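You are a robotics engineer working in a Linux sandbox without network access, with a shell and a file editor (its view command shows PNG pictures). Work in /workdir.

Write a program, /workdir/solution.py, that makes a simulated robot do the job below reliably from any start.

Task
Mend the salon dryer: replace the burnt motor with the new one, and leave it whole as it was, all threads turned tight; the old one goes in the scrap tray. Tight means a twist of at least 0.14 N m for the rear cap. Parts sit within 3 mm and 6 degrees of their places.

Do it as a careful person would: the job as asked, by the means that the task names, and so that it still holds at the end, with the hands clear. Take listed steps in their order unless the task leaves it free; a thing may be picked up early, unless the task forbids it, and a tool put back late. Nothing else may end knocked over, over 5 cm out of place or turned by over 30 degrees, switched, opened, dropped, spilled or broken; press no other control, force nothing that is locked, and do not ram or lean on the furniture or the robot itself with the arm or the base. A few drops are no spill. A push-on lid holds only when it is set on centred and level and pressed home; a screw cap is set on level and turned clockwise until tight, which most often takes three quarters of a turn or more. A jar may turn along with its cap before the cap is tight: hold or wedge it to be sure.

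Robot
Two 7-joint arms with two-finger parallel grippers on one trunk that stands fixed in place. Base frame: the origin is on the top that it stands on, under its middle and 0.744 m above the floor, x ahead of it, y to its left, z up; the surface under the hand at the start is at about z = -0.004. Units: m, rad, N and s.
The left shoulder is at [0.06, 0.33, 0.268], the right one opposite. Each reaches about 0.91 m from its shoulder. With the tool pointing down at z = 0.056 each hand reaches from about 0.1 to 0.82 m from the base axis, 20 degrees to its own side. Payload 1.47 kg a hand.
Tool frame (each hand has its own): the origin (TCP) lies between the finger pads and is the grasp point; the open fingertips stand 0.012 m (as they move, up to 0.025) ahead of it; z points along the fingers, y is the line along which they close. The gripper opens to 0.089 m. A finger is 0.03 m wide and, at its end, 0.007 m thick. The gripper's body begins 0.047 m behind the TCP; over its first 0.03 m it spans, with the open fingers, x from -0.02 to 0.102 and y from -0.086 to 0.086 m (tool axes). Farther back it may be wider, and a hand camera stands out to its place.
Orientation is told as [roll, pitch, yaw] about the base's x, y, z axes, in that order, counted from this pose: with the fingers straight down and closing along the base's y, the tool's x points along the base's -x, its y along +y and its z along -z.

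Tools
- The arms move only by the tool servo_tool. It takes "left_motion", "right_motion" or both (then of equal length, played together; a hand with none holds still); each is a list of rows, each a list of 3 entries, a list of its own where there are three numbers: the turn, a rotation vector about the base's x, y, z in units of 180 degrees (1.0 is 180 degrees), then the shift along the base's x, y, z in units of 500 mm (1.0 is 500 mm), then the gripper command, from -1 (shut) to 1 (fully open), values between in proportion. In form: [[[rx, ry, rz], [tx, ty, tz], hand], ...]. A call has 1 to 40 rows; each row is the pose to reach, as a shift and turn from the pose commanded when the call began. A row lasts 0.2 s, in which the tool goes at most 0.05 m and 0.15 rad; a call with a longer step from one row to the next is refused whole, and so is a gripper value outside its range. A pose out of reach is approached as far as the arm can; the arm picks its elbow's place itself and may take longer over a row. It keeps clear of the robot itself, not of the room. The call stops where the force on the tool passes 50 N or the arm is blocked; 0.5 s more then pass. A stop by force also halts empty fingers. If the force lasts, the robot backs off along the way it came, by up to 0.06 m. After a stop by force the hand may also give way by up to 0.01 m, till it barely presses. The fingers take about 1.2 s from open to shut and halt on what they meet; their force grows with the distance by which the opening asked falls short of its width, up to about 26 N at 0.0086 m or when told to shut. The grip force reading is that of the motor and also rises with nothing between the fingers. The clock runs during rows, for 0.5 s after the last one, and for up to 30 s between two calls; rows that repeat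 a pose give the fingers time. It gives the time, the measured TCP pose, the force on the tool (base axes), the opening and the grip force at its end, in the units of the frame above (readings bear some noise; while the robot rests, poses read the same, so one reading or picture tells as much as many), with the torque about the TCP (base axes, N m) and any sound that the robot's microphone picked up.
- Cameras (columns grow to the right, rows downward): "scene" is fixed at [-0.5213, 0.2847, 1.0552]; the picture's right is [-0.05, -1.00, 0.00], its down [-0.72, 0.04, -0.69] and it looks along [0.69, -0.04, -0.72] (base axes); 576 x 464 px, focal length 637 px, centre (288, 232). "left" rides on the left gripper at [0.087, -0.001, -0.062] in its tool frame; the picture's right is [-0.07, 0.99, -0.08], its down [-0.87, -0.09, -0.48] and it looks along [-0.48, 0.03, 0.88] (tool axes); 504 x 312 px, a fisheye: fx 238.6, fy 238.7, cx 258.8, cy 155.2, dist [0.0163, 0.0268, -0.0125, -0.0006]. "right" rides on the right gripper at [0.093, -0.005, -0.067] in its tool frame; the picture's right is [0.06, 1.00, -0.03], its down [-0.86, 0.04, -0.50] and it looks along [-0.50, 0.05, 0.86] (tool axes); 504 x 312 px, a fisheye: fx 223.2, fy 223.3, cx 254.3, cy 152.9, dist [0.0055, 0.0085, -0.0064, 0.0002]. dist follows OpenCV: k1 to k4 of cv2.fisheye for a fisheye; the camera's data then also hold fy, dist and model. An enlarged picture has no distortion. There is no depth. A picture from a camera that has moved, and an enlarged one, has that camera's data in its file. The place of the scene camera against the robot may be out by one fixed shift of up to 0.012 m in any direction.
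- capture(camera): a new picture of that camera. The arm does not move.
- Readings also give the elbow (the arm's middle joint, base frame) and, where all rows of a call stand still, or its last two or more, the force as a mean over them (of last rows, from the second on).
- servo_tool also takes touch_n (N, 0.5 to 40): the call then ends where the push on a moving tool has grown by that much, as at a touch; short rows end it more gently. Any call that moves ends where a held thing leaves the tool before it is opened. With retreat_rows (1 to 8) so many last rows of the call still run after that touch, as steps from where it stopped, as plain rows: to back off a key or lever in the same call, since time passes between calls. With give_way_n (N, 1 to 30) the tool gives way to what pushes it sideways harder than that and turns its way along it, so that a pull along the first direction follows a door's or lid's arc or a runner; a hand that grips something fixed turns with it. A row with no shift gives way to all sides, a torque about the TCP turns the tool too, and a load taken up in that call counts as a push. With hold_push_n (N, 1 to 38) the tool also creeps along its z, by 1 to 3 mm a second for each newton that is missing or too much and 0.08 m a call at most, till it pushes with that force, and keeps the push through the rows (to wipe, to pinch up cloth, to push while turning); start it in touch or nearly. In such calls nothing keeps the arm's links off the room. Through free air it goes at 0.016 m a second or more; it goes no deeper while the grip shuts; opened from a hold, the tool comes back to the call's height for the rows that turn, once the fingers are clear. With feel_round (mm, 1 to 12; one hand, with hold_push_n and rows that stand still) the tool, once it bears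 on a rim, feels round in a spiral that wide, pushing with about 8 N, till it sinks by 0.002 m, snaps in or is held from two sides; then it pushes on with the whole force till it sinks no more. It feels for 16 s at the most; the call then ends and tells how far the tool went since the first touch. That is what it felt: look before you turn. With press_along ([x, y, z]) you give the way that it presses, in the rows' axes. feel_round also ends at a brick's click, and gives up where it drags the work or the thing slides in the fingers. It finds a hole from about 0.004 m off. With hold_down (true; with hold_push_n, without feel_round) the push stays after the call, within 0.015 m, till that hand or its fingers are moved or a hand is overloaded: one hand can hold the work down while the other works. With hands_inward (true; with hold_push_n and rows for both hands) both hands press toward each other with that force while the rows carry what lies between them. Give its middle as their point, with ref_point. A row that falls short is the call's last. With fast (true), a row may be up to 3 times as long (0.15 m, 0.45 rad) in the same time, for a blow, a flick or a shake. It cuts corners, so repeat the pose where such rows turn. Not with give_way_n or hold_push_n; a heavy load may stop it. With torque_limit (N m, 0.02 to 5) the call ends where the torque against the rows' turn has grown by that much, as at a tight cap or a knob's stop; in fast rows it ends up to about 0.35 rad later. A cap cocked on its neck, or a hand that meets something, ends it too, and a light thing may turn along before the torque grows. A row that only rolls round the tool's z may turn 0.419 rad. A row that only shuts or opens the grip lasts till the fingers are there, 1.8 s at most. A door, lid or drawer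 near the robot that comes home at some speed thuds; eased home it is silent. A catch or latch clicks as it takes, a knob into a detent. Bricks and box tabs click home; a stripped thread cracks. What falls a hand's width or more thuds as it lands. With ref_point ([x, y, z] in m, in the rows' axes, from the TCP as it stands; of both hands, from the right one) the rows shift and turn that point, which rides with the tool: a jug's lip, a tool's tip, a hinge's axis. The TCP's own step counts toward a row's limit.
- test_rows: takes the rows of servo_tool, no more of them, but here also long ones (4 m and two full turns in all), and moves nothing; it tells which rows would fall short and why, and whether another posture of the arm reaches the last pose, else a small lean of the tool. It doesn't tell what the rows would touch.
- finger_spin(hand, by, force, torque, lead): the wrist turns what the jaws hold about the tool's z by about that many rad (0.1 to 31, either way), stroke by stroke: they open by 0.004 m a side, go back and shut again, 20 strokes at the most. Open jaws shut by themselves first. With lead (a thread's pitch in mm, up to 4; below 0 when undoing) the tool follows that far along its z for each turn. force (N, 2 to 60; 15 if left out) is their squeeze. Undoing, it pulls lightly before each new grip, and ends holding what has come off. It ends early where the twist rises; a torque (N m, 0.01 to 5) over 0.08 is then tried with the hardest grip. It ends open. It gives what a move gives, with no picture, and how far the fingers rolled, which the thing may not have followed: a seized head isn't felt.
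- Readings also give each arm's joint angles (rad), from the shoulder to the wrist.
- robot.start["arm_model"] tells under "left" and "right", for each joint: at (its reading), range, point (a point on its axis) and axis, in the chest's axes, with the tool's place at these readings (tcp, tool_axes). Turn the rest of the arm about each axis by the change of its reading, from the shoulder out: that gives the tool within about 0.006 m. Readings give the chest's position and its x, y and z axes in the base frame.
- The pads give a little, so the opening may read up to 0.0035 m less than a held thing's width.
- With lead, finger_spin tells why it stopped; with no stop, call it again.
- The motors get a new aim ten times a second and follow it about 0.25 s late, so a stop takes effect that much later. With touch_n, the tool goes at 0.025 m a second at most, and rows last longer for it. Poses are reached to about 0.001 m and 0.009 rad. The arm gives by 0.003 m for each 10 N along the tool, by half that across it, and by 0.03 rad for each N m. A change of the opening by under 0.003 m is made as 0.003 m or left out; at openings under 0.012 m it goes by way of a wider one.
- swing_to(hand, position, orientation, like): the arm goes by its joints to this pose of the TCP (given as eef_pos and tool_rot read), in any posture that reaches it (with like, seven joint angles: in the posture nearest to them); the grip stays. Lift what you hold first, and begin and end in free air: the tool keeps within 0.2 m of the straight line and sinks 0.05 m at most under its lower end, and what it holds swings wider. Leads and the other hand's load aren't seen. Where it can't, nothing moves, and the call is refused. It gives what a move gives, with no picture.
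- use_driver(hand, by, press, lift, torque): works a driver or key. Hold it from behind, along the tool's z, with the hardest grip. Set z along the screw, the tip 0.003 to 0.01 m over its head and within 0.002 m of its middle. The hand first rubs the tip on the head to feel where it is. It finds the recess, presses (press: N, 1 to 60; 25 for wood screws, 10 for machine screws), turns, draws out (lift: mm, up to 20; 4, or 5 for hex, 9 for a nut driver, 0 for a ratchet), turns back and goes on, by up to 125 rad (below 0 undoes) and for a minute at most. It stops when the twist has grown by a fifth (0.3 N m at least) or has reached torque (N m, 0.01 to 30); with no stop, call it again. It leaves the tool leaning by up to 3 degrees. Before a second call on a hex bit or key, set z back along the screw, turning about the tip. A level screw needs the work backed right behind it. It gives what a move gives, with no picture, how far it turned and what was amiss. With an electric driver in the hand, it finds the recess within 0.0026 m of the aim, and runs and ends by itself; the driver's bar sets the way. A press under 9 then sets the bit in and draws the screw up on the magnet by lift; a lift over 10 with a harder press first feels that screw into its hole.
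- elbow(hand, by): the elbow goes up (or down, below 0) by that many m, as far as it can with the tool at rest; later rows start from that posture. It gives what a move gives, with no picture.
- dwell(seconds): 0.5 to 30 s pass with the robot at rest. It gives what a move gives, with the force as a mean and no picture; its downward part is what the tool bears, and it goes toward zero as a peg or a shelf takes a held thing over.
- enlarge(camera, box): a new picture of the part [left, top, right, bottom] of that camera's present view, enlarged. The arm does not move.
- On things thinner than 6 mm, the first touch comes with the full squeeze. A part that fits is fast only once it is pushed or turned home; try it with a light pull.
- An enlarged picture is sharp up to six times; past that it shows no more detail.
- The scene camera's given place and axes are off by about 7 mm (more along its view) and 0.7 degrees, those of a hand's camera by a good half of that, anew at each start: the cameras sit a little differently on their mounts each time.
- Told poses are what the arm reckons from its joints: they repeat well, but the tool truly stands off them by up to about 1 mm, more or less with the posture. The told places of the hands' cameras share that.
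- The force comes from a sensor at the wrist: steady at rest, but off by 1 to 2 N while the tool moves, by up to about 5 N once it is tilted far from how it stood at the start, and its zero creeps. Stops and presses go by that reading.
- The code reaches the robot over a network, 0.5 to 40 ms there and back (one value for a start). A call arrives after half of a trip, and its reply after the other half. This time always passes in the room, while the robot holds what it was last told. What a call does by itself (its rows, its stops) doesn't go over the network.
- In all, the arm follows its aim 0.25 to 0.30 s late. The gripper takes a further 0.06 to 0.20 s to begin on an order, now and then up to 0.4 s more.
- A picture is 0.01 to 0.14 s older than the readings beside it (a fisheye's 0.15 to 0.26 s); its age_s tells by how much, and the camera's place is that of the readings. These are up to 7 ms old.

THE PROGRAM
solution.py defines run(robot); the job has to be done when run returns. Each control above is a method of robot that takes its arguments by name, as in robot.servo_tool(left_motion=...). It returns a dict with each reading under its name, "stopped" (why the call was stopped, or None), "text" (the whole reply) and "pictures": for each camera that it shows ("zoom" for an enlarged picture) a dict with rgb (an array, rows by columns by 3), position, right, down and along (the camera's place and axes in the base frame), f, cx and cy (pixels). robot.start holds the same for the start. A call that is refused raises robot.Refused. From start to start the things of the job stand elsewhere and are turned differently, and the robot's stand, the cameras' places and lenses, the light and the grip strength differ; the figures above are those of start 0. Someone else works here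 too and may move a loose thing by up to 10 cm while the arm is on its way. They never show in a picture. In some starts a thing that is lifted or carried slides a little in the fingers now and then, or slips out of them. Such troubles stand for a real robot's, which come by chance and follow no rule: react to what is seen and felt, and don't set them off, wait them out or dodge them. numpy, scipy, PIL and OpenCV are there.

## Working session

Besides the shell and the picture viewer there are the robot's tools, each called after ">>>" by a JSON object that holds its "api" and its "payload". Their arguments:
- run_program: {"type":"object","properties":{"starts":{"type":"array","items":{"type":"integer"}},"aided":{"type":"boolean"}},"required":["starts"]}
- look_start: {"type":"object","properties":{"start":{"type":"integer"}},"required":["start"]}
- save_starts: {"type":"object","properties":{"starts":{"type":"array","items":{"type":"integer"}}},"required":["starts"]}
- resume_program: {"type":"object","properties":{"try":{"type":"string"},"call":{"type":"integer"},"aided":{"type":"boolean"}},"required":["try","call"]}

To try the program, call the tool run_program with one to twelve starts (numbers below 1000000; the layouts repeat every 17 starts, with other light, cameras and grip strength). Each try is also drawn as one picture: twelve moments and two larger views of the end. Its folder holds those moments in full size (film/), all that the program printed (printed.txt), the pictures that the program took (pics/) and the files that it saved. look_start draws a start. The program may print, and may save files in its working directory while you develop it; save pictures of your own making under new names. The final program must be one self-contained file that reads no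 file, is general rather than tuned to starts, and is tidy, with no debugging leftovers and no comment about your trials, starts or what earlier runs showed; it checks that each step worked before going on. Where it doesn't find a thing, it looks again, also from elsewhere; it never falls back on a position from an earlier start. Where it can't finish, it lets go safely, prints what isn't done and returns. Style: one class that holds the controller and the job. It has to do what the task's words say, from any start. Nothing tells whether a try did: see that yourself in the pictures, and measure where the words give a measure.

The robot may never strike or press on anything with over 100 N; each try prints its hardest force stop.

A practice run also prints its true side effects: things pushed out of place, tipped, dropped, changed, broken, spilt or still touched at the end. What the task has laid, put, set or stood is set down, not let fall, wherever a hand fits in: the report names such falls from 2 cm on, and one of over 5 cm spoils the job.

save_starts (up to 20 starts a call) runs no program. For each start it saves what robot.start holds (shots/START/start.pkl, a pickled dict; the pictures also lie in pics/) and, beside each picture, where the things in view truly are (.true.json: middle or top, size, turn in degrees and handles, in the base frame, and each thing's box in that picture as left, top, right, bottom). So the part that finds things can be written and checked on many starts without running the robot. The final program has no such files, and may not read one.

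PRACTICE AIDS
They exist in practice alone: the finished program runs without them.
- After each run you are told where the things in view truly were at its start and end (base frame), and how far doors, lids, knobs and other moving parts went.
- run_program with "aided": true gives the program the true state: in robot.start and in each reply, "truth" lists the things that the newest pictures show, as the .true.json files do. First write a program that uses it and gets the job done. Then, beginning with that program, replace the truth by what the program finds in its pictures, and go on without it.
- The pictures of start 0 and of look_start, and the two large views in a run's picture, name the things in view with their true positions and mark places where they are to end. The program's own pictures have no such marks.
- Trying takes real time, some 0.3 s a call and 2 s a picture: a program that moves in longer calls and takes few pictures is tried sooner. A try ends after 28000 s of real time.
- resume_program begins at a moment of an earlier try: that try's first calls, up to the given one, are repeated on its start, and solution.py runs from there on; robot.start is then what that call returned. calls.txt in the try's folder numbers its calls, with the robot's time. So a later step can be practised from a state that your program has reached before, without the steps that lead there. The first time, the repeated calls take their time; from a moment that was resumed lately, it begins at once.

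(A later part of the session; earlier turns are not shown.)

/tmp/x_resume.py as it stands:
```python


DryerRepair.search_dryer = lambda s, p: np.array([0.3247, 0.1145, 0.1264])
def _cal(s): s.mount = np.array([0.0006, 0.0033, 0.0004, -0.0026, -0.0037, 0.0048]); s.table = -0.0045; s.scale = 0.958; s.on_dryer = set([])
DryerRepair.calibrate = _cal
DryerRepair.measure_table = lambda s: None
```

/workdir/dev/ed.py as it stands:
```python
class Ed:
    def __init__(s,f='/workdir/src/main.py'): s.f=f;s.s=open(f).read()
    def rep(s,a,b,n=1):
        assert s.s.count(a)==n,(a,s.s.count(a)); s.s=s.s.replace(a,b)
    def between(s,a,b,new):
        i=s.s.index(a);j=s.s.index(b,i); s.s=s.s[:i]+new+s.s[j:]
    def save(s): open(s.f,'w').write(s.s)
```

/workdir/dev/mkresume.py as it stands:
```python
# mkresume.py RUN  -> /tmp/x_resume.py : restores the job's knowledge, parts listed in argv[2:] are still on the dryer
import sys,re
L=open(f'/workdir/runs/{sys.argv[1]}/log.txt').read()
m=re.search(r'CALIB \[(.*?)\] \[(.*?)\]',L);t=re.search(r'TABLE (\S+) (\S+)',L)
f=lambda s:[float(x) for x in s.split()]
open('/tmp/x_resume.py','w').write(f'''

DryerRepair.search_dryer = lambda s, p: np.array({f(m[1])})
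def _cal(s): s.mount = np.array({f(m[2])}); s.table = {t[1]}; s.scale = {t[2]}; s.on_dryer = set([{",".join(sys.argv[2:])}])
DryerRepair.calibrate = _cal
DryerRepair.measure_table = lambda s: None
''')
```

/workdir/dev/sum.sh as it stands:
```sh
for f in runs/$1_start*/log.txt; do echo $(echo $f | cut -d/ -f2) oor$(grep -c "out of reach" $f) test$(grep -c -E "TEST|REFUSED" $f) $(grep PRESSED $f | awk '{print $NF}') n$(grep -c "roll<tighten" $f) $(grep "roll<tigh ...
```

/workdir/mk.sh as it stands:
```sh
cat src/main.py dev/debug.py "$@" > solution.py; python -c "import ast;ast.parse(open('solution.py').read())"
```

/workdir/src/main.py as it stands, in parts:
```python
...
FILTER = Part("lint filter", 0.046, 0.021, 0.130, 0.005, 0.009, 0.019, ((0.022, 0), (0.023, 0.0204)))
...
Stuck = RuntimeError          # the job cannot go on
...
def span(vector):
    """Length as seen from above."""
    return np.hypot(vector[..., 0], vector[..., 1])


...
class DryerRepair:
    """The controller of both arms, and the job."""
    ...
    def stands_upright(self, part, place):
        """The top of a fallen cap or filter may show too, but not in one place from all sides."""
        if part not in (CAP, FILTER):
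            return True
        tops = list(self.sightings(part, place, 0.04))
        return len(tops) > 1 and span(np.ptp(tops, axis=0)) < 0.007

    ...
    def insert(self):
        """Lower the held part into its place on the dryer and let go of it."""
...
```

>>> {"api": "run_program", "payload": {"starts": [169,154,156,160], "aided": true}}

```text
start 169: the program ran to its end; ended at 635 s after 367 calls; force stops 0; side effects: none; picture: runs/066_start169/film.png
truly, at the start (base frame, m): new motor middle [0.012, 0.199, 0.021], turned -126.0 degrees; lint filter middle [0.234, 0.199, 0.119], turned -88.0 degrees; rear cap middle [0.234, 0.199, 0.119], turned 88.0 degrees; scrap top [0.275, 0.366, 0.002], turned -84.0 degrees; leaflet middle [0.533, 0.109, 0.126], turned -91.0 degrees; salon dryer middle [0.237, 0.12, 0.056], turned -88.0 degrees; scrap tray middle [0.275, 0.366, 0.011], turned -84.0 degrees
truly, at the end (base frame, m): lint filter middle [0.235, 0.198, 0.12], turned -76.0 degrees; rear cap middle [0.235, 0.199, 0.118], turned -51.0 degrees; burnt motor middle [0.278, 0.367, 0.025], turned -167.0 degrees; scrap top [0.275, 0.366, 0.002], turned -84.0 degrees; salon dryer middle [0.237, 0.119, 0.056], turned -88.0 degrees; scrap tray middle [0.275, 0.366, 0.011], turned -84.0 degrees; leaflet middle [0.533, 0.109, 0.126], turned -91.0 degrees
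HELD new motor [0. 0. 0.] 0.45 0.63
HELD lint filter [0. 0. 0.] 0.45 0.6
HELD rear cap [0. 0. 0.] 0.45 0.74
HELD rear cap [0. 0. 0.] 0.45 0.65
HELD rear cap [0. 0. 0.] 0.45 0.64
The dryer is mended.

start 154: the program ran to its end; ended at 616 s after 377 calls; force stops 0; side effects: none; picture: runs/066_start154/film.png
truly, at the start (base frame, m): new motor middle [0.106, 0.205, 0.018], turned 12.0 degrees; lint filter middle [0.313, 0.251, 0.113], turned -86.0 degrees; rear cap middle [0.313, 0.251, 0.112], turned 6.0 degrees; scrap top [0.192, 0.321, 0.001], turned -82.0 degrees; salon dryer middle [0.318, 0.174, 0.052], turned -86.0 degrees; leaflet middle [0.551, 0.165, 0.13], turned -97.0 degrees; scrap tray middle [0.192, 0.321, 0.008], turned -82.0 degrees
truly, at the end (base frame, m): lint filter middle [0.314, 0.25, 0.113], turned 160.0 degrees; rear cap middle [0.314, 0.25, 0.111], turned 150.0 degrees; burnt motor middle [0.206, 0.315, 0.022], turned -164.0 degrees; scrap top [0.192, 0.321, 0.001], turned -82.0 degrees; salon dryer middle [0.318, 0.174, 0.052], turned -87.0 degrees; leaflet middle [0.551, 0.165, 0.13], turned -97.0 degrees; scrap tray middle [0.192, 0.321, 0.008], turned -82.0 degrees
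HELD new motor [0. 0. 0.] 0.45 0.67
HELD lint filter [0. 0. 0.] 0.45 0.63
HELD rear cap [0. 0. 0.] 0.45 0.8
The dryer is mended.

start 156: the program ran to its end; ended at 596 s after 356 calls; force stops 0; side effects: none; picture: runs/066_start156/film.png
truly, at the start (base frame, m): new motor middle [0.226, 0.195, 0.014], turned 29.0 degrees; lint filter middle [0.356, 0.145, 0.109], turned -128.0 degrees; rear cap middle [0.356, 0.145, 0.108], turned -10.0 degrees; scrap top [0.274, 0.311, -0.003], turned -120.0 degrees; leaflet middle [0.514, -0.002, 0.131], turned -139.0 degrees; salon dryer middle [0.309, 0.085, 0.048], turned -128.0 degrees; scrap tray middle [0.274, 0.311, 0.005], turned -120.0 degrees
truly, at the end (base frame, m): lint filter middle [0.357, 0.144, 0.109], turned -147.0 degrees; rear cap middle [0.356, 0.144, 0.107], turned 160.0 degrees; burnt motor middle [0.279, 0.312, 0.018], turned -70.0 degrees; scrap top [0.274, 0.311, -0.003], turned -120.0 degrees; salon dryer middle [0.308, 0.085, 0.048], turned -129.0 degrees; leaflet middle [0.514, -0.002, 0.131], turned -139.0 degrees; scrap tray middle [0.274, 0.311, 0.005], turned -120.0 degrees
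HELD new motor [0. 0. 0.] 0.45 0.66
HELD new motor [0.0002 0.     0.    ] 0.37 0.67
HELD new motor [0.0002 0.     0.    ] 0.298 0.7
HELD lint filter [0. 0. 0.] 0.45 0.59
HELD rear cap [ 0.  0. -0.] 0.45 0.76
The dryer is mended.

start 160: the program ran to its end; ended at 592 s after 350 calls; force stops 0; side effects: none; picture: runs/066_start160/film.png
truly, at the start (base frame, m): new motor middle [0.327, 0.182, 0.016], turned 70.0 degrees; lint filter middle [0.291, 0.073, 0.117], turned -132.0 degrees; rear cap middle [0.291, 0.073, 0.116], turned 36.0 degrees; scrap top [0.442, 0.25, -0.002], turned -133.0 degrees; leaflet middle [0.507, -0.036, 0.13], turned -139.0 degrees; salon dryer middle [0.237, 0.013, 0.052], turned -132.0 degrees; scrap tray middle [0.442, 0.25, 0.006], turned -133.0 degrees
truly, at the end (base frame, m): lint filter middle [0.291, 0.072, 0.117], turned -155.0 degrees; rear cap middle [0.291, 0.073, 0.115], turned 123.0 degrees; burnt motor middle [0.441, 0.252, 0.02], turned 170.0 degrees; scrap top [0.442, 0.25, -0.002], turned -133.0 degrees; salon dryer middle [0.237, 0.013, 0.052], turned -133.0 degrees; leaflet middle [0.507, -0.036, 0.13], turned -139.0 degrees; scrap tray middle [0.442, 0.25, 0.006], turned -133.0 degrees
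HELD new motor [0. 0. 0.] 0.45 0.65
HELD lint filter [0. 0. 0.] 0.45 0.62
HELD rear cap [ 0.  0. -0.] 0.45 0.77
The dryer is mended.
```

```bash
cd /workdir && for s in 169 156 154 160; do echo == $s; grep -E "^(PICKED|INHAND|CALIB|PRESSED)|lower<insert" runs/066_start$s/log.txt | cut -c1-200; done; python dev/mkresume.py 063_start169; cat >> /tmp/x_resume.py <<'EOF'
DryerRepair.scrap_old_motor = lambda s: None
_push = DryerRepair.push_in
def push_in(s, part, b):
    if part is FILTER: raise Stuck('test over')
    _push(s, part, b)
DryerRepair.push_in = push_in
EOF
sh mk.sh /tmp/x_resume.py
```

```text
== 169
CALIB [0.234  0.1987 0.1376] [ 0.0009 -0.002  -0.0012  0.0034 -0.0008  0.0006] TRUE [0.234, 0.199, 0.119] top 0.137 tilt 0 yaw 88.0
PICKED new motor [0.0066 0.     0.0127] 0.45 [-0.0059  0.1515  0.1728] TRUE [-0.005, 0.153, 0.15] top 0.172 tilt 0 yaw -126.0
INHAND new motor [0.0066 0.     0.0127] 0.45 [0.2337 0.2052 0.1739] TRUE [0.234, 0.214, 0.153] top 0.184 tilt 26 yaw 73.0
  189 349.9 l lower<insert<set_in p[234.8 199.3 139.3] r[0.0, -0.452, -1.555] F[-1.7, 2.5, 7.1] Tz0.0 g0.0368
PRESSED new motor -0.0001
PICKED lint filter [ 0.0046 -0.      0.0092] 0.45 [0.383  0.4766 0.2085] TRUE [0.382, 0.477, 0.197] top 0.208 tilt 0 yaw -120.0
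INHAND lint filter [0.0046 0.     0.0092] 0.45 [0.2335 0.2034 0.2093] TRUE [0.234, 0.208, 0.2] top 0.221 tilt 26 yaw -75.0
  220 408.3 l lower<insert<set_in p[234.9 199.  140.8] r[0.002, -0.451, -1.553] F[-0.4, -0.8, 8.2] Tz-0.04 g0.046
PRESSED lint filter 0.0006
PICKED rear cap [ 0.0018 -0.      0.0033] 0.45 [0.4169 0.38   0.2154] TRUE [0.415, 0.38, 0.197] top 0.215 tilt 0 yaw 101.0
INHAND rear cap [0.0018 0.     0.0033] 0.45 [0.2339 0.2005 0.215 ] TRUE [0.234, 0.208, 0.198] top 0.227 tilt 26 yaw -177.0
  251 465.9 l lower<insert<set_in p[235.1 198.8 149.3] r[0.002, -0.449, -1.555] F[0.1, -0.3, 0.1] Tz-0.01 g0.0572 TOUCH
INHAND rear cap [0.0018 0.     0.0033] 0.45 [0.234  0.1985 0.187 ] TRUE [0.234, 0.198, 0.168] top 0.187 tilt 1 yaw -176.0
  257 474.1 l lower<insert<set_in p[235.  197.2 149.6] r[0.0, -0.449, -1.553] F[-0.2, -0.2, 1.0] Tz0.01 g0.0572 TOUCH
INHAND rear cap [0.0018 0.     0.0033] 0.45 [0.2339 0.1975 0.1861] TRUE [0.234, 0.197, 0.167] top 0.186 tilt 1 yaw -176.0
  263 482.7 l lower<insert<set_in p[234.2 199.9 145. ] r[0.0, -0.449, -1.553] F[-0.5, 0.8, 0.2] Tz0.02 g0.0572 TOUCH
== 156
CALIB [0.3558 0.1446 0.1259] [-0.0046  0.0019 -0.0019  0.0004  0.0017 -0.0001] TRUE [0.356, 0.145, 0.108] top 0.126 tilt 0 yaw -10.0
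PICKED new motor [ 0.0064 -0.      0.0129] 0.45 [0.2245 0.1944 0.1664] TRUE [0.225, 0.196, 0.145] top 0.166 tilt 0 yaw 29.0
INHAND new motor [0.0064 0.     0.0129] 0.45 [0.3595 0.1496 0.1682] TRUE [0.365, 0.156, 0.148] top 0.179 tilt 26 yaw -162.0
  189 335.3 l lower<insert<set_in p[355.9 144.7 155.5] r[0.004, -0.452, -2.236] F[-0.1, 0.6, -0.8] Tz0.03 g0.0352 TOUCH
INHAND new motor [0.0067 0.     0.0129] 0.37 [0.3557 0.1445 0.1687] TRUE [0.354, 0.143, 0.147] top 0.171 tilt 5 yaw -160.0
  195 342.2 l lower<insert<set_in p[354.9 143.3 154.9] r[0.002, -0.372, -2.234] F[0.0, 1.1, -0.1] Tz0.03 g0.0352 TOUCH
INHAND new motor [0.0069 0.     0.0129] 0.298 [0.3549 0.1438 0.1692] TRUE [0.354, 0.142, 0.148] top 0.172 tilt 5 yaw -160.0
  201 351.5 l lower<insert<set_in p[355.3 143.2 128.1] r[0.005, -0.299, -2.236] F[-2.2, -0.4, 6.0] Tz0.02 g0.0352
PRESSED new motor 0.0004
PICKED lint filter [ 0.0043 -0.      0.009 ] 0.45 [0.5345 0.2607 0.2039] TRUE [0.535, 0.261, 0.194] top 0.205 tilt 2 yaw 164.0
INHAND lint filter [0.0043 0.     0.009 ] 0.45 [0.359  0.148  0.2041] TRUE [0.362, 0.152, 0.195] top 0.216 tilt 24 yaw -149.0
  232 404.2 l lower<insert<set_in p[356.1 144.3 129.2] r[0.002, -0.443, -2.235] F[-0.1, 0.0, -0.1] Tz0.02 g0.0444 TOUCH
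PRESSED lint filter 0.0009
PICKED rear cap [ 0.0016 -0.      0.0032] 0.45 [0.4345 0.2525 0.2097] TRUE [0.434, 0.252, 0.192] top 0.209 tilt 0 yaw -11.0
INHAND rear cap [0.0016 0.     0.0032] 0.45 [0.3565 0.1459 0.2101] TRUE [0.361, 0.152, 0.194] top 0.222 tilt 26 yaw 53.0
  263 455.1 l lower<insert<set_in p[356.1 144.5 133.7] r[0.0, -0.45, -2.234] F[-0.5, 0.2, 0.3] Tz0.01 g0.0545 TOUCH
== 154
CALIB [0.313  0.2504 0.1292] [ 0.0079  0.0003  0.0015  0.0007  0.0028 -0.007 ] TRUE [0.313, 0.251, 0.112] top 0.129 tilt 0 yaw 6.0
PICKED new motor [ 0.0066 -0.      0.0131] 0.45 [0.1262 0.1517 0.1703] TRUE [0.126, 0.152, 0.149] top 0.171 tilt 0 yaw 12.0
INHAND new motor [0.0066 0.     0.0131] 0.45 [0.3122 0.257  0.172 ] TRUE [0.312, 0.266, 0.153] top 0.182 tilt 26 yaw 178.0
  190 341.3 l lower<insert<set_in p[313.3 250.2 132.1] r[0.002, -0.447, -1.484] F[0.1, 0.8, 1.7] Tz0.02 g0.0352 TOUCH
PRESSED new motor 0.0003
PICKED lint filter [ 0.0048 -0.      0.0097] 0.45 [0.3039 0.4322 0.2063] TRUE [0.304, 0.433, 0.196] top 0.206 tilt 0 yaw -169.0
INHAND lint filter [0.0048 0.     0.0097] 0.45 [0.3121 0.2551 0.2069] TRUE [0.312, 0.26, 0.198] top 0.22 tilt 26 yaw 162.0
  266 438.4 l lower<insert<set_in p[314.  250.4 133.8] r[0.0, -0.449, -1.484] F[-1.1, -0.3, 1.6] Tz0.01 g0.0444 TOUCH
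PRESSED lint filter 0.001
PICKED rear cap [0.0017 0.     0.0031] 0.45 [0.387  0.3768 0.2137] TRUE [0.387, 0.377, 0.197] top 0.214 tilt 0 yaw 11.0
INHAND rear cap [0.0017 0.     0.0031] 0.45 [0.3128 0.2523 0.2139] TRUE [0.312, 0.26, 0.198] top 0.229 tilt 26 yaw 72.0
  297 490.9 l lower<insert<set_in p[313.3 250.2 136.5] r[-0.002, -0.446, -1.485] F[-0.4, -0.5, 1.1] Tz0.0 g0.0545 TOUCH
== 160
CALIB [0.2908 0.0729 0.1349] [ 0.0052  0.0033 -0.0039  0.0001  0.0009  0.0039] TRUE [0.291, 0.073, 0.116] top 0.135 tilt 0 yaw 36.0
PICKED new motor [ 0.0063 -0.      0.0134] 0.45 [0.3271 0.1831 0.1676] TRUE [0.327, 0.182, 0.145] top 0.167 tilt 0 yaw 70.0
INHAND new motor [0.0063 0.     0.0134] 0.45 [0.295  0.0771 0.1694] TRUE [0.301, 0.084, 0.148] top 0.179 tilt 26 yaw 56.0
  188 340.4 l lower<insert<set_in p[291.4  73.3 136.6] r[0.0, -0.452, -2.323] F[-0.9, 0.7, 5.8] Tz-0.01 g0.0372
PRESSED new motor -0.0002
PICKED lint filter [ 0.0043 -0.      0.0096] 0.45 [0.3598 0.3723 0.2034] TRUE [0.359, 0.372, 0.192] top 0.203 tilt 0 yaw -171.0
INHAND lint filter [0.0043 0.     0.0096] 0.45 [0.2943 0.0758 0.2047] TRUE [0.298, 0.08, 0.194] top 0.218 tilt 26 yaw -157.0
  219 394.8 l lower<insert<set_in p[291.2  73.1 138.3] r[0.003, -0.45, -2.323] F[-0.9, -0.2, 0.5] Tz0.03 g0.0468 TOUCH
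PRESSED lint filter 0.0002
PICKED rear cap [ 0.0016 -0.      0.003 ] 0.45 [0.299  0.293  0.2107] TRUE [0.299, 0.293, 0.192] top 0.21 tilt 0 yaw 43.0
INHAND rear cap [0.0016 0.     0.003 ] 0.45 [0.2918 0.0735 0.211 ] TRUE [0.297, 0.08, 0.194] top 0.224 tilt 25 yaw 53.0
  250 445.7 l lower<insert<set_in p[290.3  72.9 142.7] r[-0.002, -0.449, -2.321] F[-0.5, 0.2, 0.3] Tz0.05 g0.0572 TOUCH
```

>>> {"api": "resume_program", "payload": {"try": "063_start169", "call": 518, "aided": true}}

```text
start 169: the program ran to its end; ended at 812 s after 55 calls; force stops 0; side effects: none; picture: runs/067_start169/film.png
truly, at the start (base frame, m): new motor middle [0.012, 0.199, 0.021], turned -126.0 degrees; lint filter middle [0.234, 0.199, 0.119], turned -88.0 degrees; rear cap middle [0.234, 0.199, 0.119], turned 88.0 degrees; scrap top [0.275, 0.366, 0.002], turned -84.0 degrees; leaflet middle [0.533, 0.109, 0.126], turned -91.0 degrees; salon dryer middle [0.237, 0.12, 0.056], turned -88.0 degrees; scrap tray middle [0.275, 0.366, 0.011], turned -84.0 degrees
truly, at the end (base frame, m): new motor middle [0.234, 0.198, 0.102], turned 56.0 degrees; lint filter middle [0.383, 0.477, 0.009], turned -120.0 degrees; rear cap middle [0.415, 0.381, 0.017], turned 101.0 degrees; burnt motor middle [0.281, 0.368, 0.025], turned -135.0 degrees; scrap top [0.275, 0.366, 0.002], turned -84.0 degrees; salon dryer middle [0.237, 0.119, 0.056], turned -88.0 degrees; scrap tray middle [0.275, 0.366, 0.011], turned -84.0 degrees; leaflet middle [0.533, 0.109, 0.126], turned -91.0 degrees
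Stopped: test over. Not done: fit the lint filter; screw the rear cap tight; look over the work.
```

```bash
cd /workdir && sed -n 583,625p runs/062_start169/log.txt | grep -E "SIGHT|Setback|grasp" | cut -c1-170; cat > /tmp/e4.py <<'EOF'
import sys; sys.path.insert(0,'dev')
from ed import Ed
e=Ed()
e.rep('''                if top is not None and self.stands_upright(part, top):
                    return top
''','''                unclaimed = top is not None and all(span(top - other) > 0.025 for other in self.places.values())
                if unclaimed and self.stands_upright(part, top):
                    return top
''')
e.save()
EOF
python /tmp/e4.py; awk 'length>120' src/main.py; cp src/main.py src/v14.py; sh mk.sh; rm -rf runs/0[0-4]*/pics; df -h . | tail -1
```

```text
SIGHT lint filter [0.2748 0.3763 0.0201] -> [0.2768 0.3663 0.0201] TRUE [0.247, 0.25, 0.021] top 0.047 tilt 36 yaw -75.0
SIGHT lint filter [0.2768 0.3663 0.0201] -> [0.2738 0.3689 0.0201] TRUE [0.247, 0.25, 0.021] top 0.047 tilt 36 yaw -75.0
SIGHT lint filter [0.2738 0.3689 0.0201] -> None TRUE [0.247, 0.25, 0.021] top 0.047 tilt 36 yaw -75.0
SIGHT lint filter [0.2748 0.3763 0.0201] -> [0.2768 0.3665 0.0201] TRUE [0.247, 0.25, 0.021] top 0.047 tilt 36 yaw -75.0
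SIGHT lint filter [0.2768 0.3665 0.0201] -> None TRUE [0.247, 0.25, 0.021] top 0.047 tilt 36 yaw -75.0
SIGHT lint filter [0.2748 0.3763 0.0201] -> [0.2767 0.3665 0.0201] TRUE [0.247, 0.25, 0.021] top 0.047 tilt 36 yaw -75.0
SIGHT lint filter [0.2767 0.3665 0.0201] -> None TRUE [0.247, 0.25, 0.021] top 0.047 tilt 36 yaw -75.0
SIGHT lint filter [0.2748 0.3763 0.0201] -> None TRUE [0.247, 0.25, 0.021] top 0.047 tilt 36 yaw -75.0
SIGHT lint filter [0.2548 0.2403 0.0201] -> None TRUE [0.247, 0.25, 0.021] top 0.047 tilt 36 yaw -75.0
SIGHT lint filter [ 0.5628 -0.2277  0.0201] -> None TRUE [0.247, 0.25, 0.021] top 0.047 tilt 36 yaw -75.0
SIGHT lint filter [0.2668 0.0803 0.0201] -> None TRUE [0.247, 0.25, 0.021] top 0.047 tilt 36 yaw -75.0
SIGHT lint filter [0.1948 0.1603 0.0201] -> None TRUE [0.247, 0.25, 0.021] top 0.047 tilt 36 yaw -75.0
SIGHT lint filter [ 0.2148 -0.0077  0.0201] -> None TRUE [0.247, 0.25, 0.021] top 0.047 tilt 36 yaw -75.0
SIGHT lint filter [0.2108 0.3883 0.0201] -> None TRUE [0.247, 0.25, 0.021] top 0.047 tilt 36 yaw -75.0
SIGHT lint filter [0.1748 0.0603 0.0201] -> None TRUE [0.247, 0.25, 0.021] top 0.047 tilt 36 yaw -75.0
SIGHT lint filter [0.3508 0.3483 0.0201] -> None TRUE [0.247, 0.25, 0.021] top 0.047 tilt 36 yaw -75.0
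SIGHT lint filter [0.2908 0.3763 0.0201] -> None TRUE [0.247, 0.25, 0.021] top 0.047 tilt 36 yaw -75.0
SIGHT lint filter [0.2628 0.2403 0.0201] -> None TRUE [0.247, 0.25, 0.021] top 0.047 tilt 36 yaw -75.0
SIGHT lint filter [0.1988 0.2043 0.0201] -> None TRUE [0.247, 0.25, 0.021] top 0.047 tilt 36 yaw -75.0
/dev/vda        252G   21G   61G  26% /
```

>>> {"api": "run_program", "payload": {"starts": [300,301,302,303,304,305,306,307,308,309,310,311]}}

```text
start 300: the program ran to its end; ended at 570 s after 340 calls; force stops 0; side effects: none; picture: runs/068_start300/film.png
truly, at the start (base frame, m): new motor middle [0.383, 0.164, 0.021], turned -89.0 degrees; lint filter middle [0.323, 0.078, 0.121], turned -141.0 degrees; rear cap middle [0.323, 0.078, 0.121], turned 27.0 degrees; scrap top [0.335, 0.241, 0.002], turned -141.0 degrees; salon dryer middle [0.26, 0.027, 0.056], turned -141.0 degrees; leaflet middle [0.571, -0.074, 0.142], turned -140.0 degrees; scrap tray middle [0.335, 0.241, 0.011], turned -141.0 degrees
truly, at the end (base frame, m): lint filter middle [0.323, 0.076, 0.121], turned -141.0 degrees; rear cap middle [0.323, 0.077, 0.119], turned -89.0 degrees; burnt motor middle [0.339, 0.241, 0.025], turned -83.0 degrees; scrap top [0.335, 0.241, 0.002], turned -141.0 degrees; salon dryer middle [0.26, 0.027, 0.056], turned -142.0 degrees; scrap tray middle [0.335, 0.241, 0.011], turned -141.0 degrees; leaflet middle [0.571, -0.074, 0.142], turned -140.0 degrees
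The dryer is mended.

start 301: the program ran to its end; ended at 622 s after 363 calls; force stops 0; side effects: none; picture: runs/068_start301/film.png
truly, at the start (base frame, m): new motor middle [0.277, 0.29, 0.017], turned -131.0 degrees; lint filter middle [0.364, 0.139, 0.111], turned -130.0 degrees; rear cap middle [0.364, 0.139, 0.109], turned -130.0 degrees; scrap top [0.476, 0.294, 0.0], turned -130.0 degrees; leaflet middle [0.553, -0.046, 0.137], turned -131.0 degrees; salon dryer middle [0.315, 0.081, 0.05], turned -130.0 degrees; scrap tray middle [0.476, 0.294, 0.008], turned -130.0 degrees
truly, at the end (base frame, m): lint filter middle [0.364, 0.138, 0.111], turned -134.0 degrees; rear cap middle [0.364, 0.138, 0.109], turned 140.0 degrees; burnt motor middle [0.485, 0.291, 0.021], turned -136.0 degrees; scrap top [0.476, 0.294, 0.0], turned -130.0 degrees; salon dryer middle [0.315, 0.081, 0.05], turned -131.0 degrees; leaflet middle [0.553, -0.046, 0.137], turned -131.0 degrees; scrap tray middle [0.476, 0.294, 0.008], turned -130.0 degrees
Setback: nothing was felt under the rear cap
Setback: stopped in row 4 (left hand): the held thing left the tool; the commanded pose is now the measured one
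The dryer is mended.

start 302: the program ran to its end; ended at 607 s after 348 calls; force stops 0; side effects: none; picture: runs/068_start302/film.png
truly, at the start (base frame, m): new motor middle [0.015, 0.188, 0.014], turned 25.0 degrees; lint filter middle [0.324, 0.128, 0.108], turned -136.0 degrees; rear cap middle [0.324, 0.128, 0.108], turned 32.0 degrees; scrap top [0.378, 0.291, -0.003], turned -133.0 degrees; leaflet middle [0.465, 0.025, 0.123], turned -140.0 degrees; salon dryer middle [0.27, 0.075, 0.048], turned -136.0 degrees; scrap tray middle [0.378, 0.291, 0.006], turned -133.0 degrees
truly, at the end (base frame, m): lint filter middle [0.324, 0.127, 0.108], turned -147.0 degrees; rear cap middle [0.324, 0.128, 0.107], turned 165.0 degrees; burnt motor middle [0.383, 0.292, 0.018], turned -95.0 degrees; scrap top [0.378, 0.291, -0.003], turned -133.0 degrees; salon dryer middle [0.269, 0.075, 0.048], turned -136.0 degrees; leaflet middle [0.465, 0.025, 0.123], turned -140.0 degrees; scrap tray middle [0.378, 0.291, 0.006], turned -133.0 degrees
The dryer is mended.

start 303: the program ran to its end; ended at 586 s after 350 calls; force stops 0; side effects: none; picture: runs/068_start303/film.png
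truly, at the start (base frame, m): new motor middle [0.353, -0.027, 0.018], turned 27.0 degrees; lint filter middle [0.248, 0.055, 0.113], turned -135.0 degrees; rear cap middle [0.248, 0.055, 0.112], turned 21.0 degrees; scrap top [0.314, 0.257, 0.001], turned -168.0 degrees; leaflet middle [0.457, -0.119, 0.121], turned -133.0 degrees; salon dryer middle [0.194, 0.001, 0.052], turned -135.0 degrees; scrap tray middle [0.314, 0.257, 0.01], turned -168.0 degrees
truly, at the end (base frame, m): lint filter middle [0.248, 0.054, 0.113], turned -136.0 degrees; rear cap middle [0.248, 0.055, 0.111], turned -73.0 degrees; burnt motor middle [0.319, 0.258, 0.022], turned -150.0 degrees; scrap top [0.314, 0.257, 0.001], turned -168.0 degrees; salon dryer middle [0.194, 0.001, 0.052], turned -136.0 degrees; leaflet middle [0.457, -0.119, 0.121], turned -133.0 degrees; scrap tray middle [0.314, 0.257, 0.01], turned -168.0 degrees
The dryer is mended.

start 304: the program ran to its end; ended at 585 s after 342 calls; force stops 0; side effects: none; picture: runs/068_start304/film.png
truly, at the start (base frame, m): new motor middle [0.104, 0.1, 0.016], turned 33.0 degrees; lint filter middle [0.325, 0.114, 0.11], turned -139.0 degrees; rear cap middle [0.325, 0.114, 0.109], turned -11.0 degrees; scrap top [0.345, 0.294, -0.001], turned -83.0 degrees; leaflet middle [0.471, -0.109, 0.123], turned -145.0 degrees; salon dryer middle [0.268, 0.065, 0.05], turned -139.0 degrees; scrap tray middle [0.345, 0.294, 0.008], turned -83.0 degrees
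truly, at the end (base frame, m): lint filter middle [0.325, 0.113, 0.11], turned -139.0 degrees; rear cap middle [0.325, 0.114, 0.108], turned 90.0 degrees; burnt motor middle [0.345, 0.295, 0.02], turned -78.0 degrees; scrap top [0.345, 0.294, -0.001], turned -83.0 degrees; salon dryer middle [0.268, 0.065, 0.05], turned -139.0 degrees; leaflet middle [0.471, -0.109, 0.123], turned -145.0 degrees; scrap tray middle [0.345, 0.294, 0.008], turned -83.0 degrees
The dryer is mended.

start 305: the program ran to its end; ended at 621 s after 356 calls; force stops 0; side effects: none; picture: runs/068_start305/film.png
truly, at the start (base frame, m): new motor middle [0.012, 0.199, 0.021], turned -126.0 degrees; lint filter middle [0.234, 0.199, 0.119], turned -88.0 degrees; rear cap middle [0.234, 0.199, 0.119], turned 88.0 degrees; scrap top [0.275, 0.366, 0.002], turned -84.0 degrees; leaflet middle [0.533, 0.109, 0.126], turned -91.0 degrees; salon dryer middle [0.237, 0.12, 0.056], turned -88.0 degrees; scrap tray middle [0.275, 0.366, 0.011], turned -84.0 degrees
truly, at the end (base frame, m): lint filter middle [0.235, 0.199, 0.12], turned -88.0 degrees; rear cap middle [0.235, 0.199, 0.118], turned -51.0 degrees; burnt motor middle [0.277, 0.36, 0.025], turned -169.0 degrees; scrap top [0.275, 0.366, 0.002], turned -84.0 degrees; salon dryer middle [0.237, 0.12, 0.056], turned -88.0 degrees; scrap tray middle [0.275, 0.366, 0.011], turned -84.0 degrees; leaflet middle [0.533, 0.109, 0.126], turned -91.0 degrees
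The dryer is mended.

start 306: the program ran to its end; ended at 566 s after 342 calls; force stops 0; side effects: none; picture: runs/068_start306/film.png
truly, at the start (base frame, m): new motor middle [0.321, 0.059, 0.018], turned -73.0 degrees; lint filter middle [0.247, 0.111, 0.117], turned -133.0 degrees; rear cap middle [0.247, 0.111, 0.116], turned -46.0 degrees; scrap top [0.235, 0.308, 0.0], turned -78.0 degrees; leaflet middle [0.495, 0.006, 0.139], turned -134.0 degrees; salon dryer middle [0.192, 0.053, 0.054], turned -133.0 degrees; scrap tray middle [0.235, 0.308, 0.009], turned -78.0 degrees
truly, at the end (base frame, m): lint filter middle [0.247, 0.11, 0.118], turned -133.0 degrees; rear cap middle [0.247, 0.111, 0.116], turned -128.0 degrees; burnt motor middle [0.248, 0.307, 0.022], turned -163.0 degrees; scrap top [0.235, 0.308, 0.0], turned -78.0 degrees; salon dryer middle [0.191, 0.053, 0.054], turned -134.0 degrees; leaflet middle [0.495, 0.006, 0.139], turned -134.0 degrees; scrap tray middle [0.235, 0.308, 0.009], turned -78.0 degrees
The dryer is mended.

start 307: the program ran to its end; ended at 616 s after 368 calls; force stops 0; side effects: none; picture: runs/068_start307/film.png
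truly, at the start (base frame, m): new motor middle [0.107, 0.205, 0.018], turned 12.0 degrees; lint filter middle [0.313, 0.25, 0.113], turned -86.0 degrees; rear cap middle [0.313, 0.25, 0.112], turned 6.0 degrees; scrap top [0.192, 0.321, 0.001], turned -82.0 degrees; leaflet middle [0.551, 0.165, 0.13], turned -97.0 degrees; salon dryer middle [0.318, 0.174, 0.052], turned -86.0 degrees; scrap tray middle [0.192, 0.321, 0.008], turned -82.0 degrees
truly, at the end (base frame, m): lint filter middle [0.314, 0.251, 0.113], turned -98.0 degrees; rear cap middle [0.314, 0.25, 0.111], turned 162.0 degrees; burnt motor middle [0.209, 0.316, 0.022], turned -176.0 degrees; scrap top [0.192, 0.321, 0.001], turned -82.0 degrees; salon dryer middle [0.318, 0.174, 0.052], turned -87.0 degrees; leaflet middle [0.551, 0.165, 0.13], turned -97.0 degrees; scrap tray middle [0.192, 0.321, 0.008], turned -82.0 degrees
The dryer is mended.

start 308: the program ran to its end; ended at 598 s after 355 calls; force stops 0; side effects: none; picture: runs/068_start308/film.png
truly, at the start (base frame, m): new motor middle [0.233, 0.208, 0.02], turned -109.0 degrees; lint filter middle [0.322, 0.18, 0.12], turned -94.0 degrees; rear cap middle [0.322, 0.18, 0.118], turned -94.0 degrees; scrap top [0.24, 0.345, 0.001], turned -43.0 degrees; leaflet middle [0.56, 0.102, 0.133], turned -102.0 degrees; salon dryer middle [0.317, 0.099, 0.055], turned -94.0 degrees; scrap tray middle [0.24, 0.345, 0.011], turned -43.0 degrees
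truly, at the end (base frame, m): lint filter middle [0.323, 0.179, 0.12], turned -164.0 degrees; rear cap middle [0.323, 0.179, 0.118], turned 108.0 degrees; burnt motor middle [0.249, 0.345, 0.024], turned -128.0 degrees; scrap top [0.24, 0.345, 0.001], turned -43.0 degrees; salon dryer middle [0.317, 0.099, 0.055], turned -94.0 degrees; leaflet middle [0.56, 0.102, 0.133], turned -102.0 degrees; scrap tray middle [0.24, 0.345, 0.011], turned -43.0 degrees
The dryer is mended.

start 309: the program ran to its end; ended at 577 s after 344 calls; force stops 0; side effects: none; picture: runs/068_start309/film.png
truly, at the start (base frame, m): new motor middle [0.226, 0.195, 0.014], turned 29.0 degrees; lint filter middle [0.356, 0.145, 0.109], turned -128.0 degrees; rear cap middle [0.356, 0.145, 0.108], turned -10.0 degrees; scrap top [0.274, 0.311, -0.003], turned -120.0 degrees; leaflet middle [0.514, -0.002, 0.131], turned -139.0 degrees; salon dryer middle [0.309, 0.085, 0.048], turned -128.0 degrees; scrap tray middle [0.274, 0.311, 0.005], turned -120.0 degrees
truly, at the end (base frame, m): lint filter middle [0.356, 0.144, 0.109], turned -174.0 degrees; rear cap middle [0.356, 0.144, 0.107], turned 149.0 degrees; burnt motor middle [0.275, 0.312, 0.018], turned 129.0 degrees; scrap top [0.274, 0.311, -0.003], turned -120.0 degrees; salon dryer middle [0.308, 0.085, 0.048], turned -129.0 degrees; leaflet middle [0.514, -0.002, 0.131], turned -139.0 degrees; scrap tray middle [0.274, 0.311, 0.005], turned -120.0 degrees
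The dryer is mended.

start 310: the program ran to its end; ended at 583 s after 341 calls; force stops 0; side effects: none; picture: runs/068_start310/film.png
truly, at the start (base frame, m): new motor middle [0.186, 0.085, 0.014], turned 172.0 degrees; lint filter middle [0.347, 0.214, 0.111], turned -90.0 degrees; rear cap middle [0.347, 0.214, 0.11], turned 43.0 degrees; scrap top [0.241, 0.384, -0.005], turned -119.0 degrees; leaflet middle [0.601, 0.088, 0.13], turned -94.0 degrees; salon dryer middle [0.347, 0.135, 0.048], turned -90.0 degrees; scrap tray middle [0.241, 0.384, 0.003], turned -119.0 degrees
truly, at the end (base frame, m): lint filter middle [0.347, 0.214, 0.111], turned -90.0 degrees; rear cap middle [0.347, 0.214, 0.109], turned -9.0 degrees; burnt motor middle [0.248, 0.388, 0.017], turned -63.0 degrees; scrap top [0.241, 0.384, -0.005], turned -119.0 degrees; salon dryer middle [0.346, 0.135, 0.048], turned -91.0 degrees; leaflet middle [0.601, 0.088, 0.13], turned -94.0 degrees; scrap tray middle [0.241, 0.384, 0.003], turned -119.0 degrees
The dryer is mended.

start 311: the program ran to its end; ended at 569 s after 336 calls; force stops 0; side effects: none; picture: runs/068_start311/film.png
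truly, at the start (base frame, m): new motor middle [0.076, 0.135, 0.017], turned -68.0 degrees; lint filter middle [0.292, 0.141, 0.117], turned -130.0 degrees; rear cap middle [0.292, 0.141, 0.116], turned -12.0 degrees; scrap top [0.272, 0.315, -0.001], turned -122.0 degrees; leaflet middle [0.474, 0.039, 0.133], turned -143.0 degrees; salon dryer middle [0.24, 0.08, 0.053], turned -130.0 degrees; scrap tray middle [0.272, 0.315, 0.008], turned -122.0 degrees
truly, at the end (base frame, m): lint filter middle [0.292, 0.139, 0.117], turned -131.0 degrees; rear cap middle [0.292, 0.14, 0.115], turned 119.0 degrees; burnt motor middle [0.275, 0.31, 0.021], turned -72.0 degrees; scrap top [0.272, 0.315, -0.001], turned -122.0 degrees; salon dryer middle [0.24, 0.08, 0.053], turned -131.0 degrees; leaflet middle [0.474, 0.039, 0.133], turned -143.0 degrees; scrap tray middle [0.272, 0.315, 0.008], turned -122.0 degrees
The dryer is mended.
```

```bash
cd /workdir && sh dev/sum.sh 068; grep -n -B16 -A22 "nothing was felt" runs/068_start301/log.txt | cut -c1-190; grep -n -B3 -A3 "^Setback: stopped" runs/068_start301/log.txt | cut -c1-190; grep -E "TABLE|CALIB" runs/068_start301/log.txt
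```

```text
068_start300 oor0 test0 -0.0001 0.0006 n45 Tz0.19 Tz0.24 Tz0.48 none0 [-0.6 0. ] [2. 0.] [-0.8 0. ]
068_start301 oor0 test0 0.0014 0.0021 n29 Tz0.23 Tz0.24 Tz0.29 none0 [0. 0.] [0. 0.] [1. 0.]
068_start302 oor0 test0 0.0002 0.0015 n48 Tz0.19 Tz0.24 Tz0.44 none0 [-0.4 0. ] [1.6 0. ] [0. 0.3]
068_start303 oor0 test0 -0.0001 0.0005 n42 Tz0.22 Tz0.24 Tz0.42 none1 [0.2 0. ] [0.8 0. ] [2.6 0. ]
068_start304 oor0 test0 0.0005 0.0019 n41 Tz0.23 Tz0.23 Tz0.31 none0 [0.4 0. ] [1.8 0. ] [-0.2 0. ]
068_start305 oor0 test0 -0.0001 0.0001 n55 Tz0.21 Tz0.2 Tz0.49 none0 [0.6 0. ] [0. 0.] [0. 0.3]
068_start306 oor0 test0 0.0006 0.0011 n47 Tz0.22 Tz0.22 Tz0.33 none0 [-0.6 0. ] [0.4 0.1] [0.8 0. ]
068_start307 oor0 test0 0.0 0.0006 n39 Tz0.25 Tz0.23 Tz0.35 none1 [-0.2 0. ] [0.2 0.2] [0. 0.3]
068_start308 oor0 test0 0.0013 0.0019 n54 Tz0.23 Tz0.24 Tz0.38 none1 [-0.8 0. ] [0.8 0.1] [-2.4 0. ]
068_start309 oor0 test0 0.0001 0.001 n42 Tz0.25 Tz0.23 Tz0.55 none0 [-0.6 0. ] [-0.8 0. ] [-1. 0.]
068_start310 oor0 test0 -0.0 0.0008 n48 Tz0.19 Tz0.22 Tz0.36 none0 [0. 0.] [1.8 0. ] [0. 0.]
068_start311 oor0 test0 0.0 0.0005 n34 Tz0.23 Tz0.23 Tz0.41 none0 [0.4 0. ] [2. 0.] [0. 0.15]
42-  62 100.5 l roll<unscrew_cap<take_off p[362.4 138.4 125.8] r[-0.005, 0.0, 0.176] F[0.1, 0.2, -0.1] Tz0.02 g0.0671
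43-  63 102.4 l grip<squeeze<unscrew_cap p[362.3 138.5 126.2] r[-0.004, 0.002, 0.178] F[0.0, -0.2, 0.1] Tz0.01 g0.0536
44-  64 109.9 l roll<unscrew_cap<take_off p[362.8 138.7 128. ] r[0.002, -0.004, -1.306] F[0.1, 0.2, -0.1] Tz0.0 g0.0536
45-  65 110.9 l grip<unscrew_cap<take_off p[362.8 138.7 128. ] r[0.002, -0.004, -1.306] F[0.0, 0.0, -0.2] Tz0.0 g0.0668
46-  66 113.8 l roll<unscrew_cap<take_off p[362.7 138.5 128. ] r[0.0, 0.0, 0.171] F[0.2, -0.1, 0.1] Tz0.0 g0.0668
47-  67 115.7 l grip<squeeze<unscrew_cap p[362.7 138.4 128.5] r[0.0, 0.0, 0.176] F[0.1, 0.1, 0.4] Tz0.0 g0.0533
48-  68 123.3 l roll<unscrew_cap<take_off p[362.4 138.5 131. ] r[-0.002, -0.002, -1.303] F[-0.1, -0.1, -0.3] Tz0.0 g0.0533
49-  69 125.0 l unscrew_cap<take_off<remove p[362.1 138.6 135.1] r[-0.004, -0.002, -1.307] F[0.1, 0.0, -0.2] Tz0.0 g0.0533
50-  70 129.2 l draw_up<take_off<remove p[362.8 138.6 170.6] r[-0.002, -0.004, -1.307] F[-0.2, -0.2, -0.6] Tz0.0 g0.0533
51-  71 130.2 l rise<draw_up<take_off p[362.1 138.5 217. ] r[-0.004, -0.004, -1.307] F[0.2, 0.2, -0.6] Tz0.0 g0.0533
52-  73 135.2 l carry<reach_for<free_spot p[354.9 356.  216.5] r[-0.003, -0.002, -0.658] F[0.1, 0.0, -0.3] Tz0.0 g0.0533
53-  74 138.6 l swing<try_swing<reach_for p[354.8 356.2 216.7] r[0.004, 0.0, -3.054] F[-0.2, 0.3, -0.3] Tz0.01 g0.0533
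54-REACH [0.3548 0.3562 0.0214] [0. 0.]
55-  76 139.4 l free_spot<put_aside<remove p[354.8 356.2 216.7] r[0.004, 0.002, -3.053] F[0.0, 0.1, -0.2] Tz0.0 g0.0533
56-  79 147.5 l move_clear<put_down<put_aside p[355.1 356.7  52.6] r[0.002, 0.0, -3.051] F[-0.2, 0.1, -0.3] Tz0.0 g0.0533
57-  80 151.7 l lower<put_down<put_aside p[355.  356.4  18.4] r[0.002, 0.0, -3.051] F[-0.3, -0.1, 1.2] Tz0.0 g0.0533
58:Setback: nothing was felt under the rear cap
59-  81 153.3 l rise<carry<reach_for p[354.6 356.4 216.1] r[0.003, 0.002, -3.053] F[-0.1, 0.0, -0.3] Tz0.0 g0.0533
60-  83 156.1 l carry<reach_for<free_spot p[422.8 432.2 216. ] r[0.002, 0.0, -2.866] F[0.1, -0.1, -0.1] Tz-0.01 g0.0533
61-  84 157.0 l swing<try_swing<reach_for p[422.7 431.9 216.1] r[0.002, 0.002, -2.866] F[-0.1, 0.0, -0.2] Tz0.0 g0.0533
62-REACH [0.4228 0.4322 0.0214] [0. 0.]
63-  86 157.8 l free_spot<put_aside<recover p[422.8 432.  216.1] r[0.002, 0.002, -2.868] F[0.0, -0.3, -0.1] Tz0.0 g0.0533
64-  89 165.9 l move_clear<put_down<put_aside p[422.3 431.7  52.6] r[0.0, 0.002, -2.866] F[-0.2, -0.2, 0.0] Tz0.0 g0.0533
65-  90 170.1 l lower<put_down<put_aside p[423.5 432.3  18.6] r[0.0, 0.0, -2.866] F[-0.6, 0.1, 2.0] Tz0.0 g0.0533
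66-  91 171.2 l lower<recover<<module> p[423.4 432.2  18.6] r[0.0, 0.002, -2.866] F[-0.2, -0.1, 0.8] Tz0.0 g0.0533 TOUCH
67-  92 172.3 l grip<recover<<module> p[423.3 432.2  18.6] r[0.0, 0.002, -2.866] F[0.0, 0.1, 0.1] Tz0.01 g0.0691
68-  93 173.9 l rise<recover<<module> p[422.5 431.7 217.1] r[0.001, 0.004, -2.866] F[0.1, -0.4, 0.2] Tz0.01 g0.0691
69-  94 176.3 l swing<go_over<top_on_dryer p[362.3 138.4 215.7] r[0.0, -0.002, -2.199] F[0.0, 0.1, -0.1] Tz0.01 g0.0691
70-  95 177.9 l move_clear<top_on_dryer<take_off p[362.3 138.7 191. ] r[0.0, -0.002, -2.199] F[0.0, -0.2, 0.1] Tz0.01 g0.0691
71-  96 179.6 l grip<feel_top<top_on_dryer p[362.2 138.7 190.9] r[0.0, -0.002, -2.199] F[-0.1, 0.0, 0.1] Tz0.01 g0.0
72-  97 185.0 l lower<feel_top<top_on_dryer p[362.8 138.2 144.7] r[0.0, 0.0, -2.199] F[-0.6, 0.3, 2.0] Tz0.01 g0.0
73-  98 185.8 l top_on_dryer<take_off<remove p[362.6 138.7 155.7] r[0.0, 0.0, -2.199] F[-0.1, 0.0, 0.1] Tz0.01 g0.0
74-FELT rear cap None [0.3626 0.1385 0.126 ] 
75-  99 187.3 l rise<go_to_lookout<hold_dryer p[362.2 138.5 326.1] r[0.0, -0.002, -2.201] F[-0.1, 0.0, 0.0] Tz0.0 g0.0
76-  100 189.8 l swing<try_swing<go_to_lookout p[365.5 424.5 420.1] r[-0.002, 0.3, -2.841] F[0.0, 0.0, -0.1] Tz0.01 g0.0
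77-  101 192.5 r grip<hold_dryer<take_off p[ 196.1 -157.5  549.9] r[0.0, -0.003, 0.202] F[0.5, -0.2, -0.1] Tz-0.02 g0.0
78-  102 194.6 r swing<hold_dryer<take_off p[312.9  68.9 389.1] r[0.447, -0.003, -0.583] F[1.1, -0.1, 0.5] Tz0.04 g0.0
79-  103 206.3 r move_clear<hold_dryer<take_off p[312.6  69.1 108.9] r[0.449, -0.003, -0.583] F[1.1, 0.3, 0.5] Tz0.02 g0.0
80-  104 209.0 r lower<hold_dryer<take_off p[312.4  69.1  92.5] r[0.448, -0.004, -0.581] F[1.1, 0.2, 1.1] Tz0.05 g0.0 TOUCH
157-  195 354.2 l move_clear<grasp<pick_up p[276.3 289.7  47.3] r[0.0, 0.002, 2.946] F[0.2, -0.2, -0.1] Tz0.01 g0.0508
158-  196 356.1 l grip<squeeze<grasp p[276.1 289.7  47.2] r[0.0, 0.002, 2.944] F[0.0, -0.1, 0.2] Tz0.01 g0.0347
159-  197 357.4 l rise<pick_up<set_in p[275.7 289.8 184.3] r[0.0, 0.002, 2.943] F[0.2, -0.1, -0.1] Tz-0.01 g0.0239 stopped in row 4 (left hand): the held thing left the tool; the commanded p
160:Setback: stopped in row 4 (left hand): the held thing left the tool; the commanded pose is now the measured one
161-  198 358.6 l grip<recover<<module> p[275.8 289.7 184.4] r[0.0, 0.0, 2.943] F[-0.1, 0.0, -0.1] Tz-0.01 g0.04
162-  199 359.4 l rise<recover<<module> p[275.2 289.8 216. ] r[0.0, 0.002, 2.943] F[-0.1, -0.2, -0.4] Tz-0.01 g0.04
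163-  200 362.0 l swing<go_over<follow_dryer p[321.6  82.  216.5] r[0.002, -0.002, -2.199] F[0.0, -0.1, 0.0] Tz-0.01 g0.04
CALIB [0.3626 0.1385 0.126 ] [ 0.0018  0.0015 -0.0011 -0.0057  0.0007  0.005 ] 
TABLE -0.0036 0.948 handle -126.0 tray (array([0.4828, 0.2902, 0.0113]), np.float64(0.05939696961967004))
```

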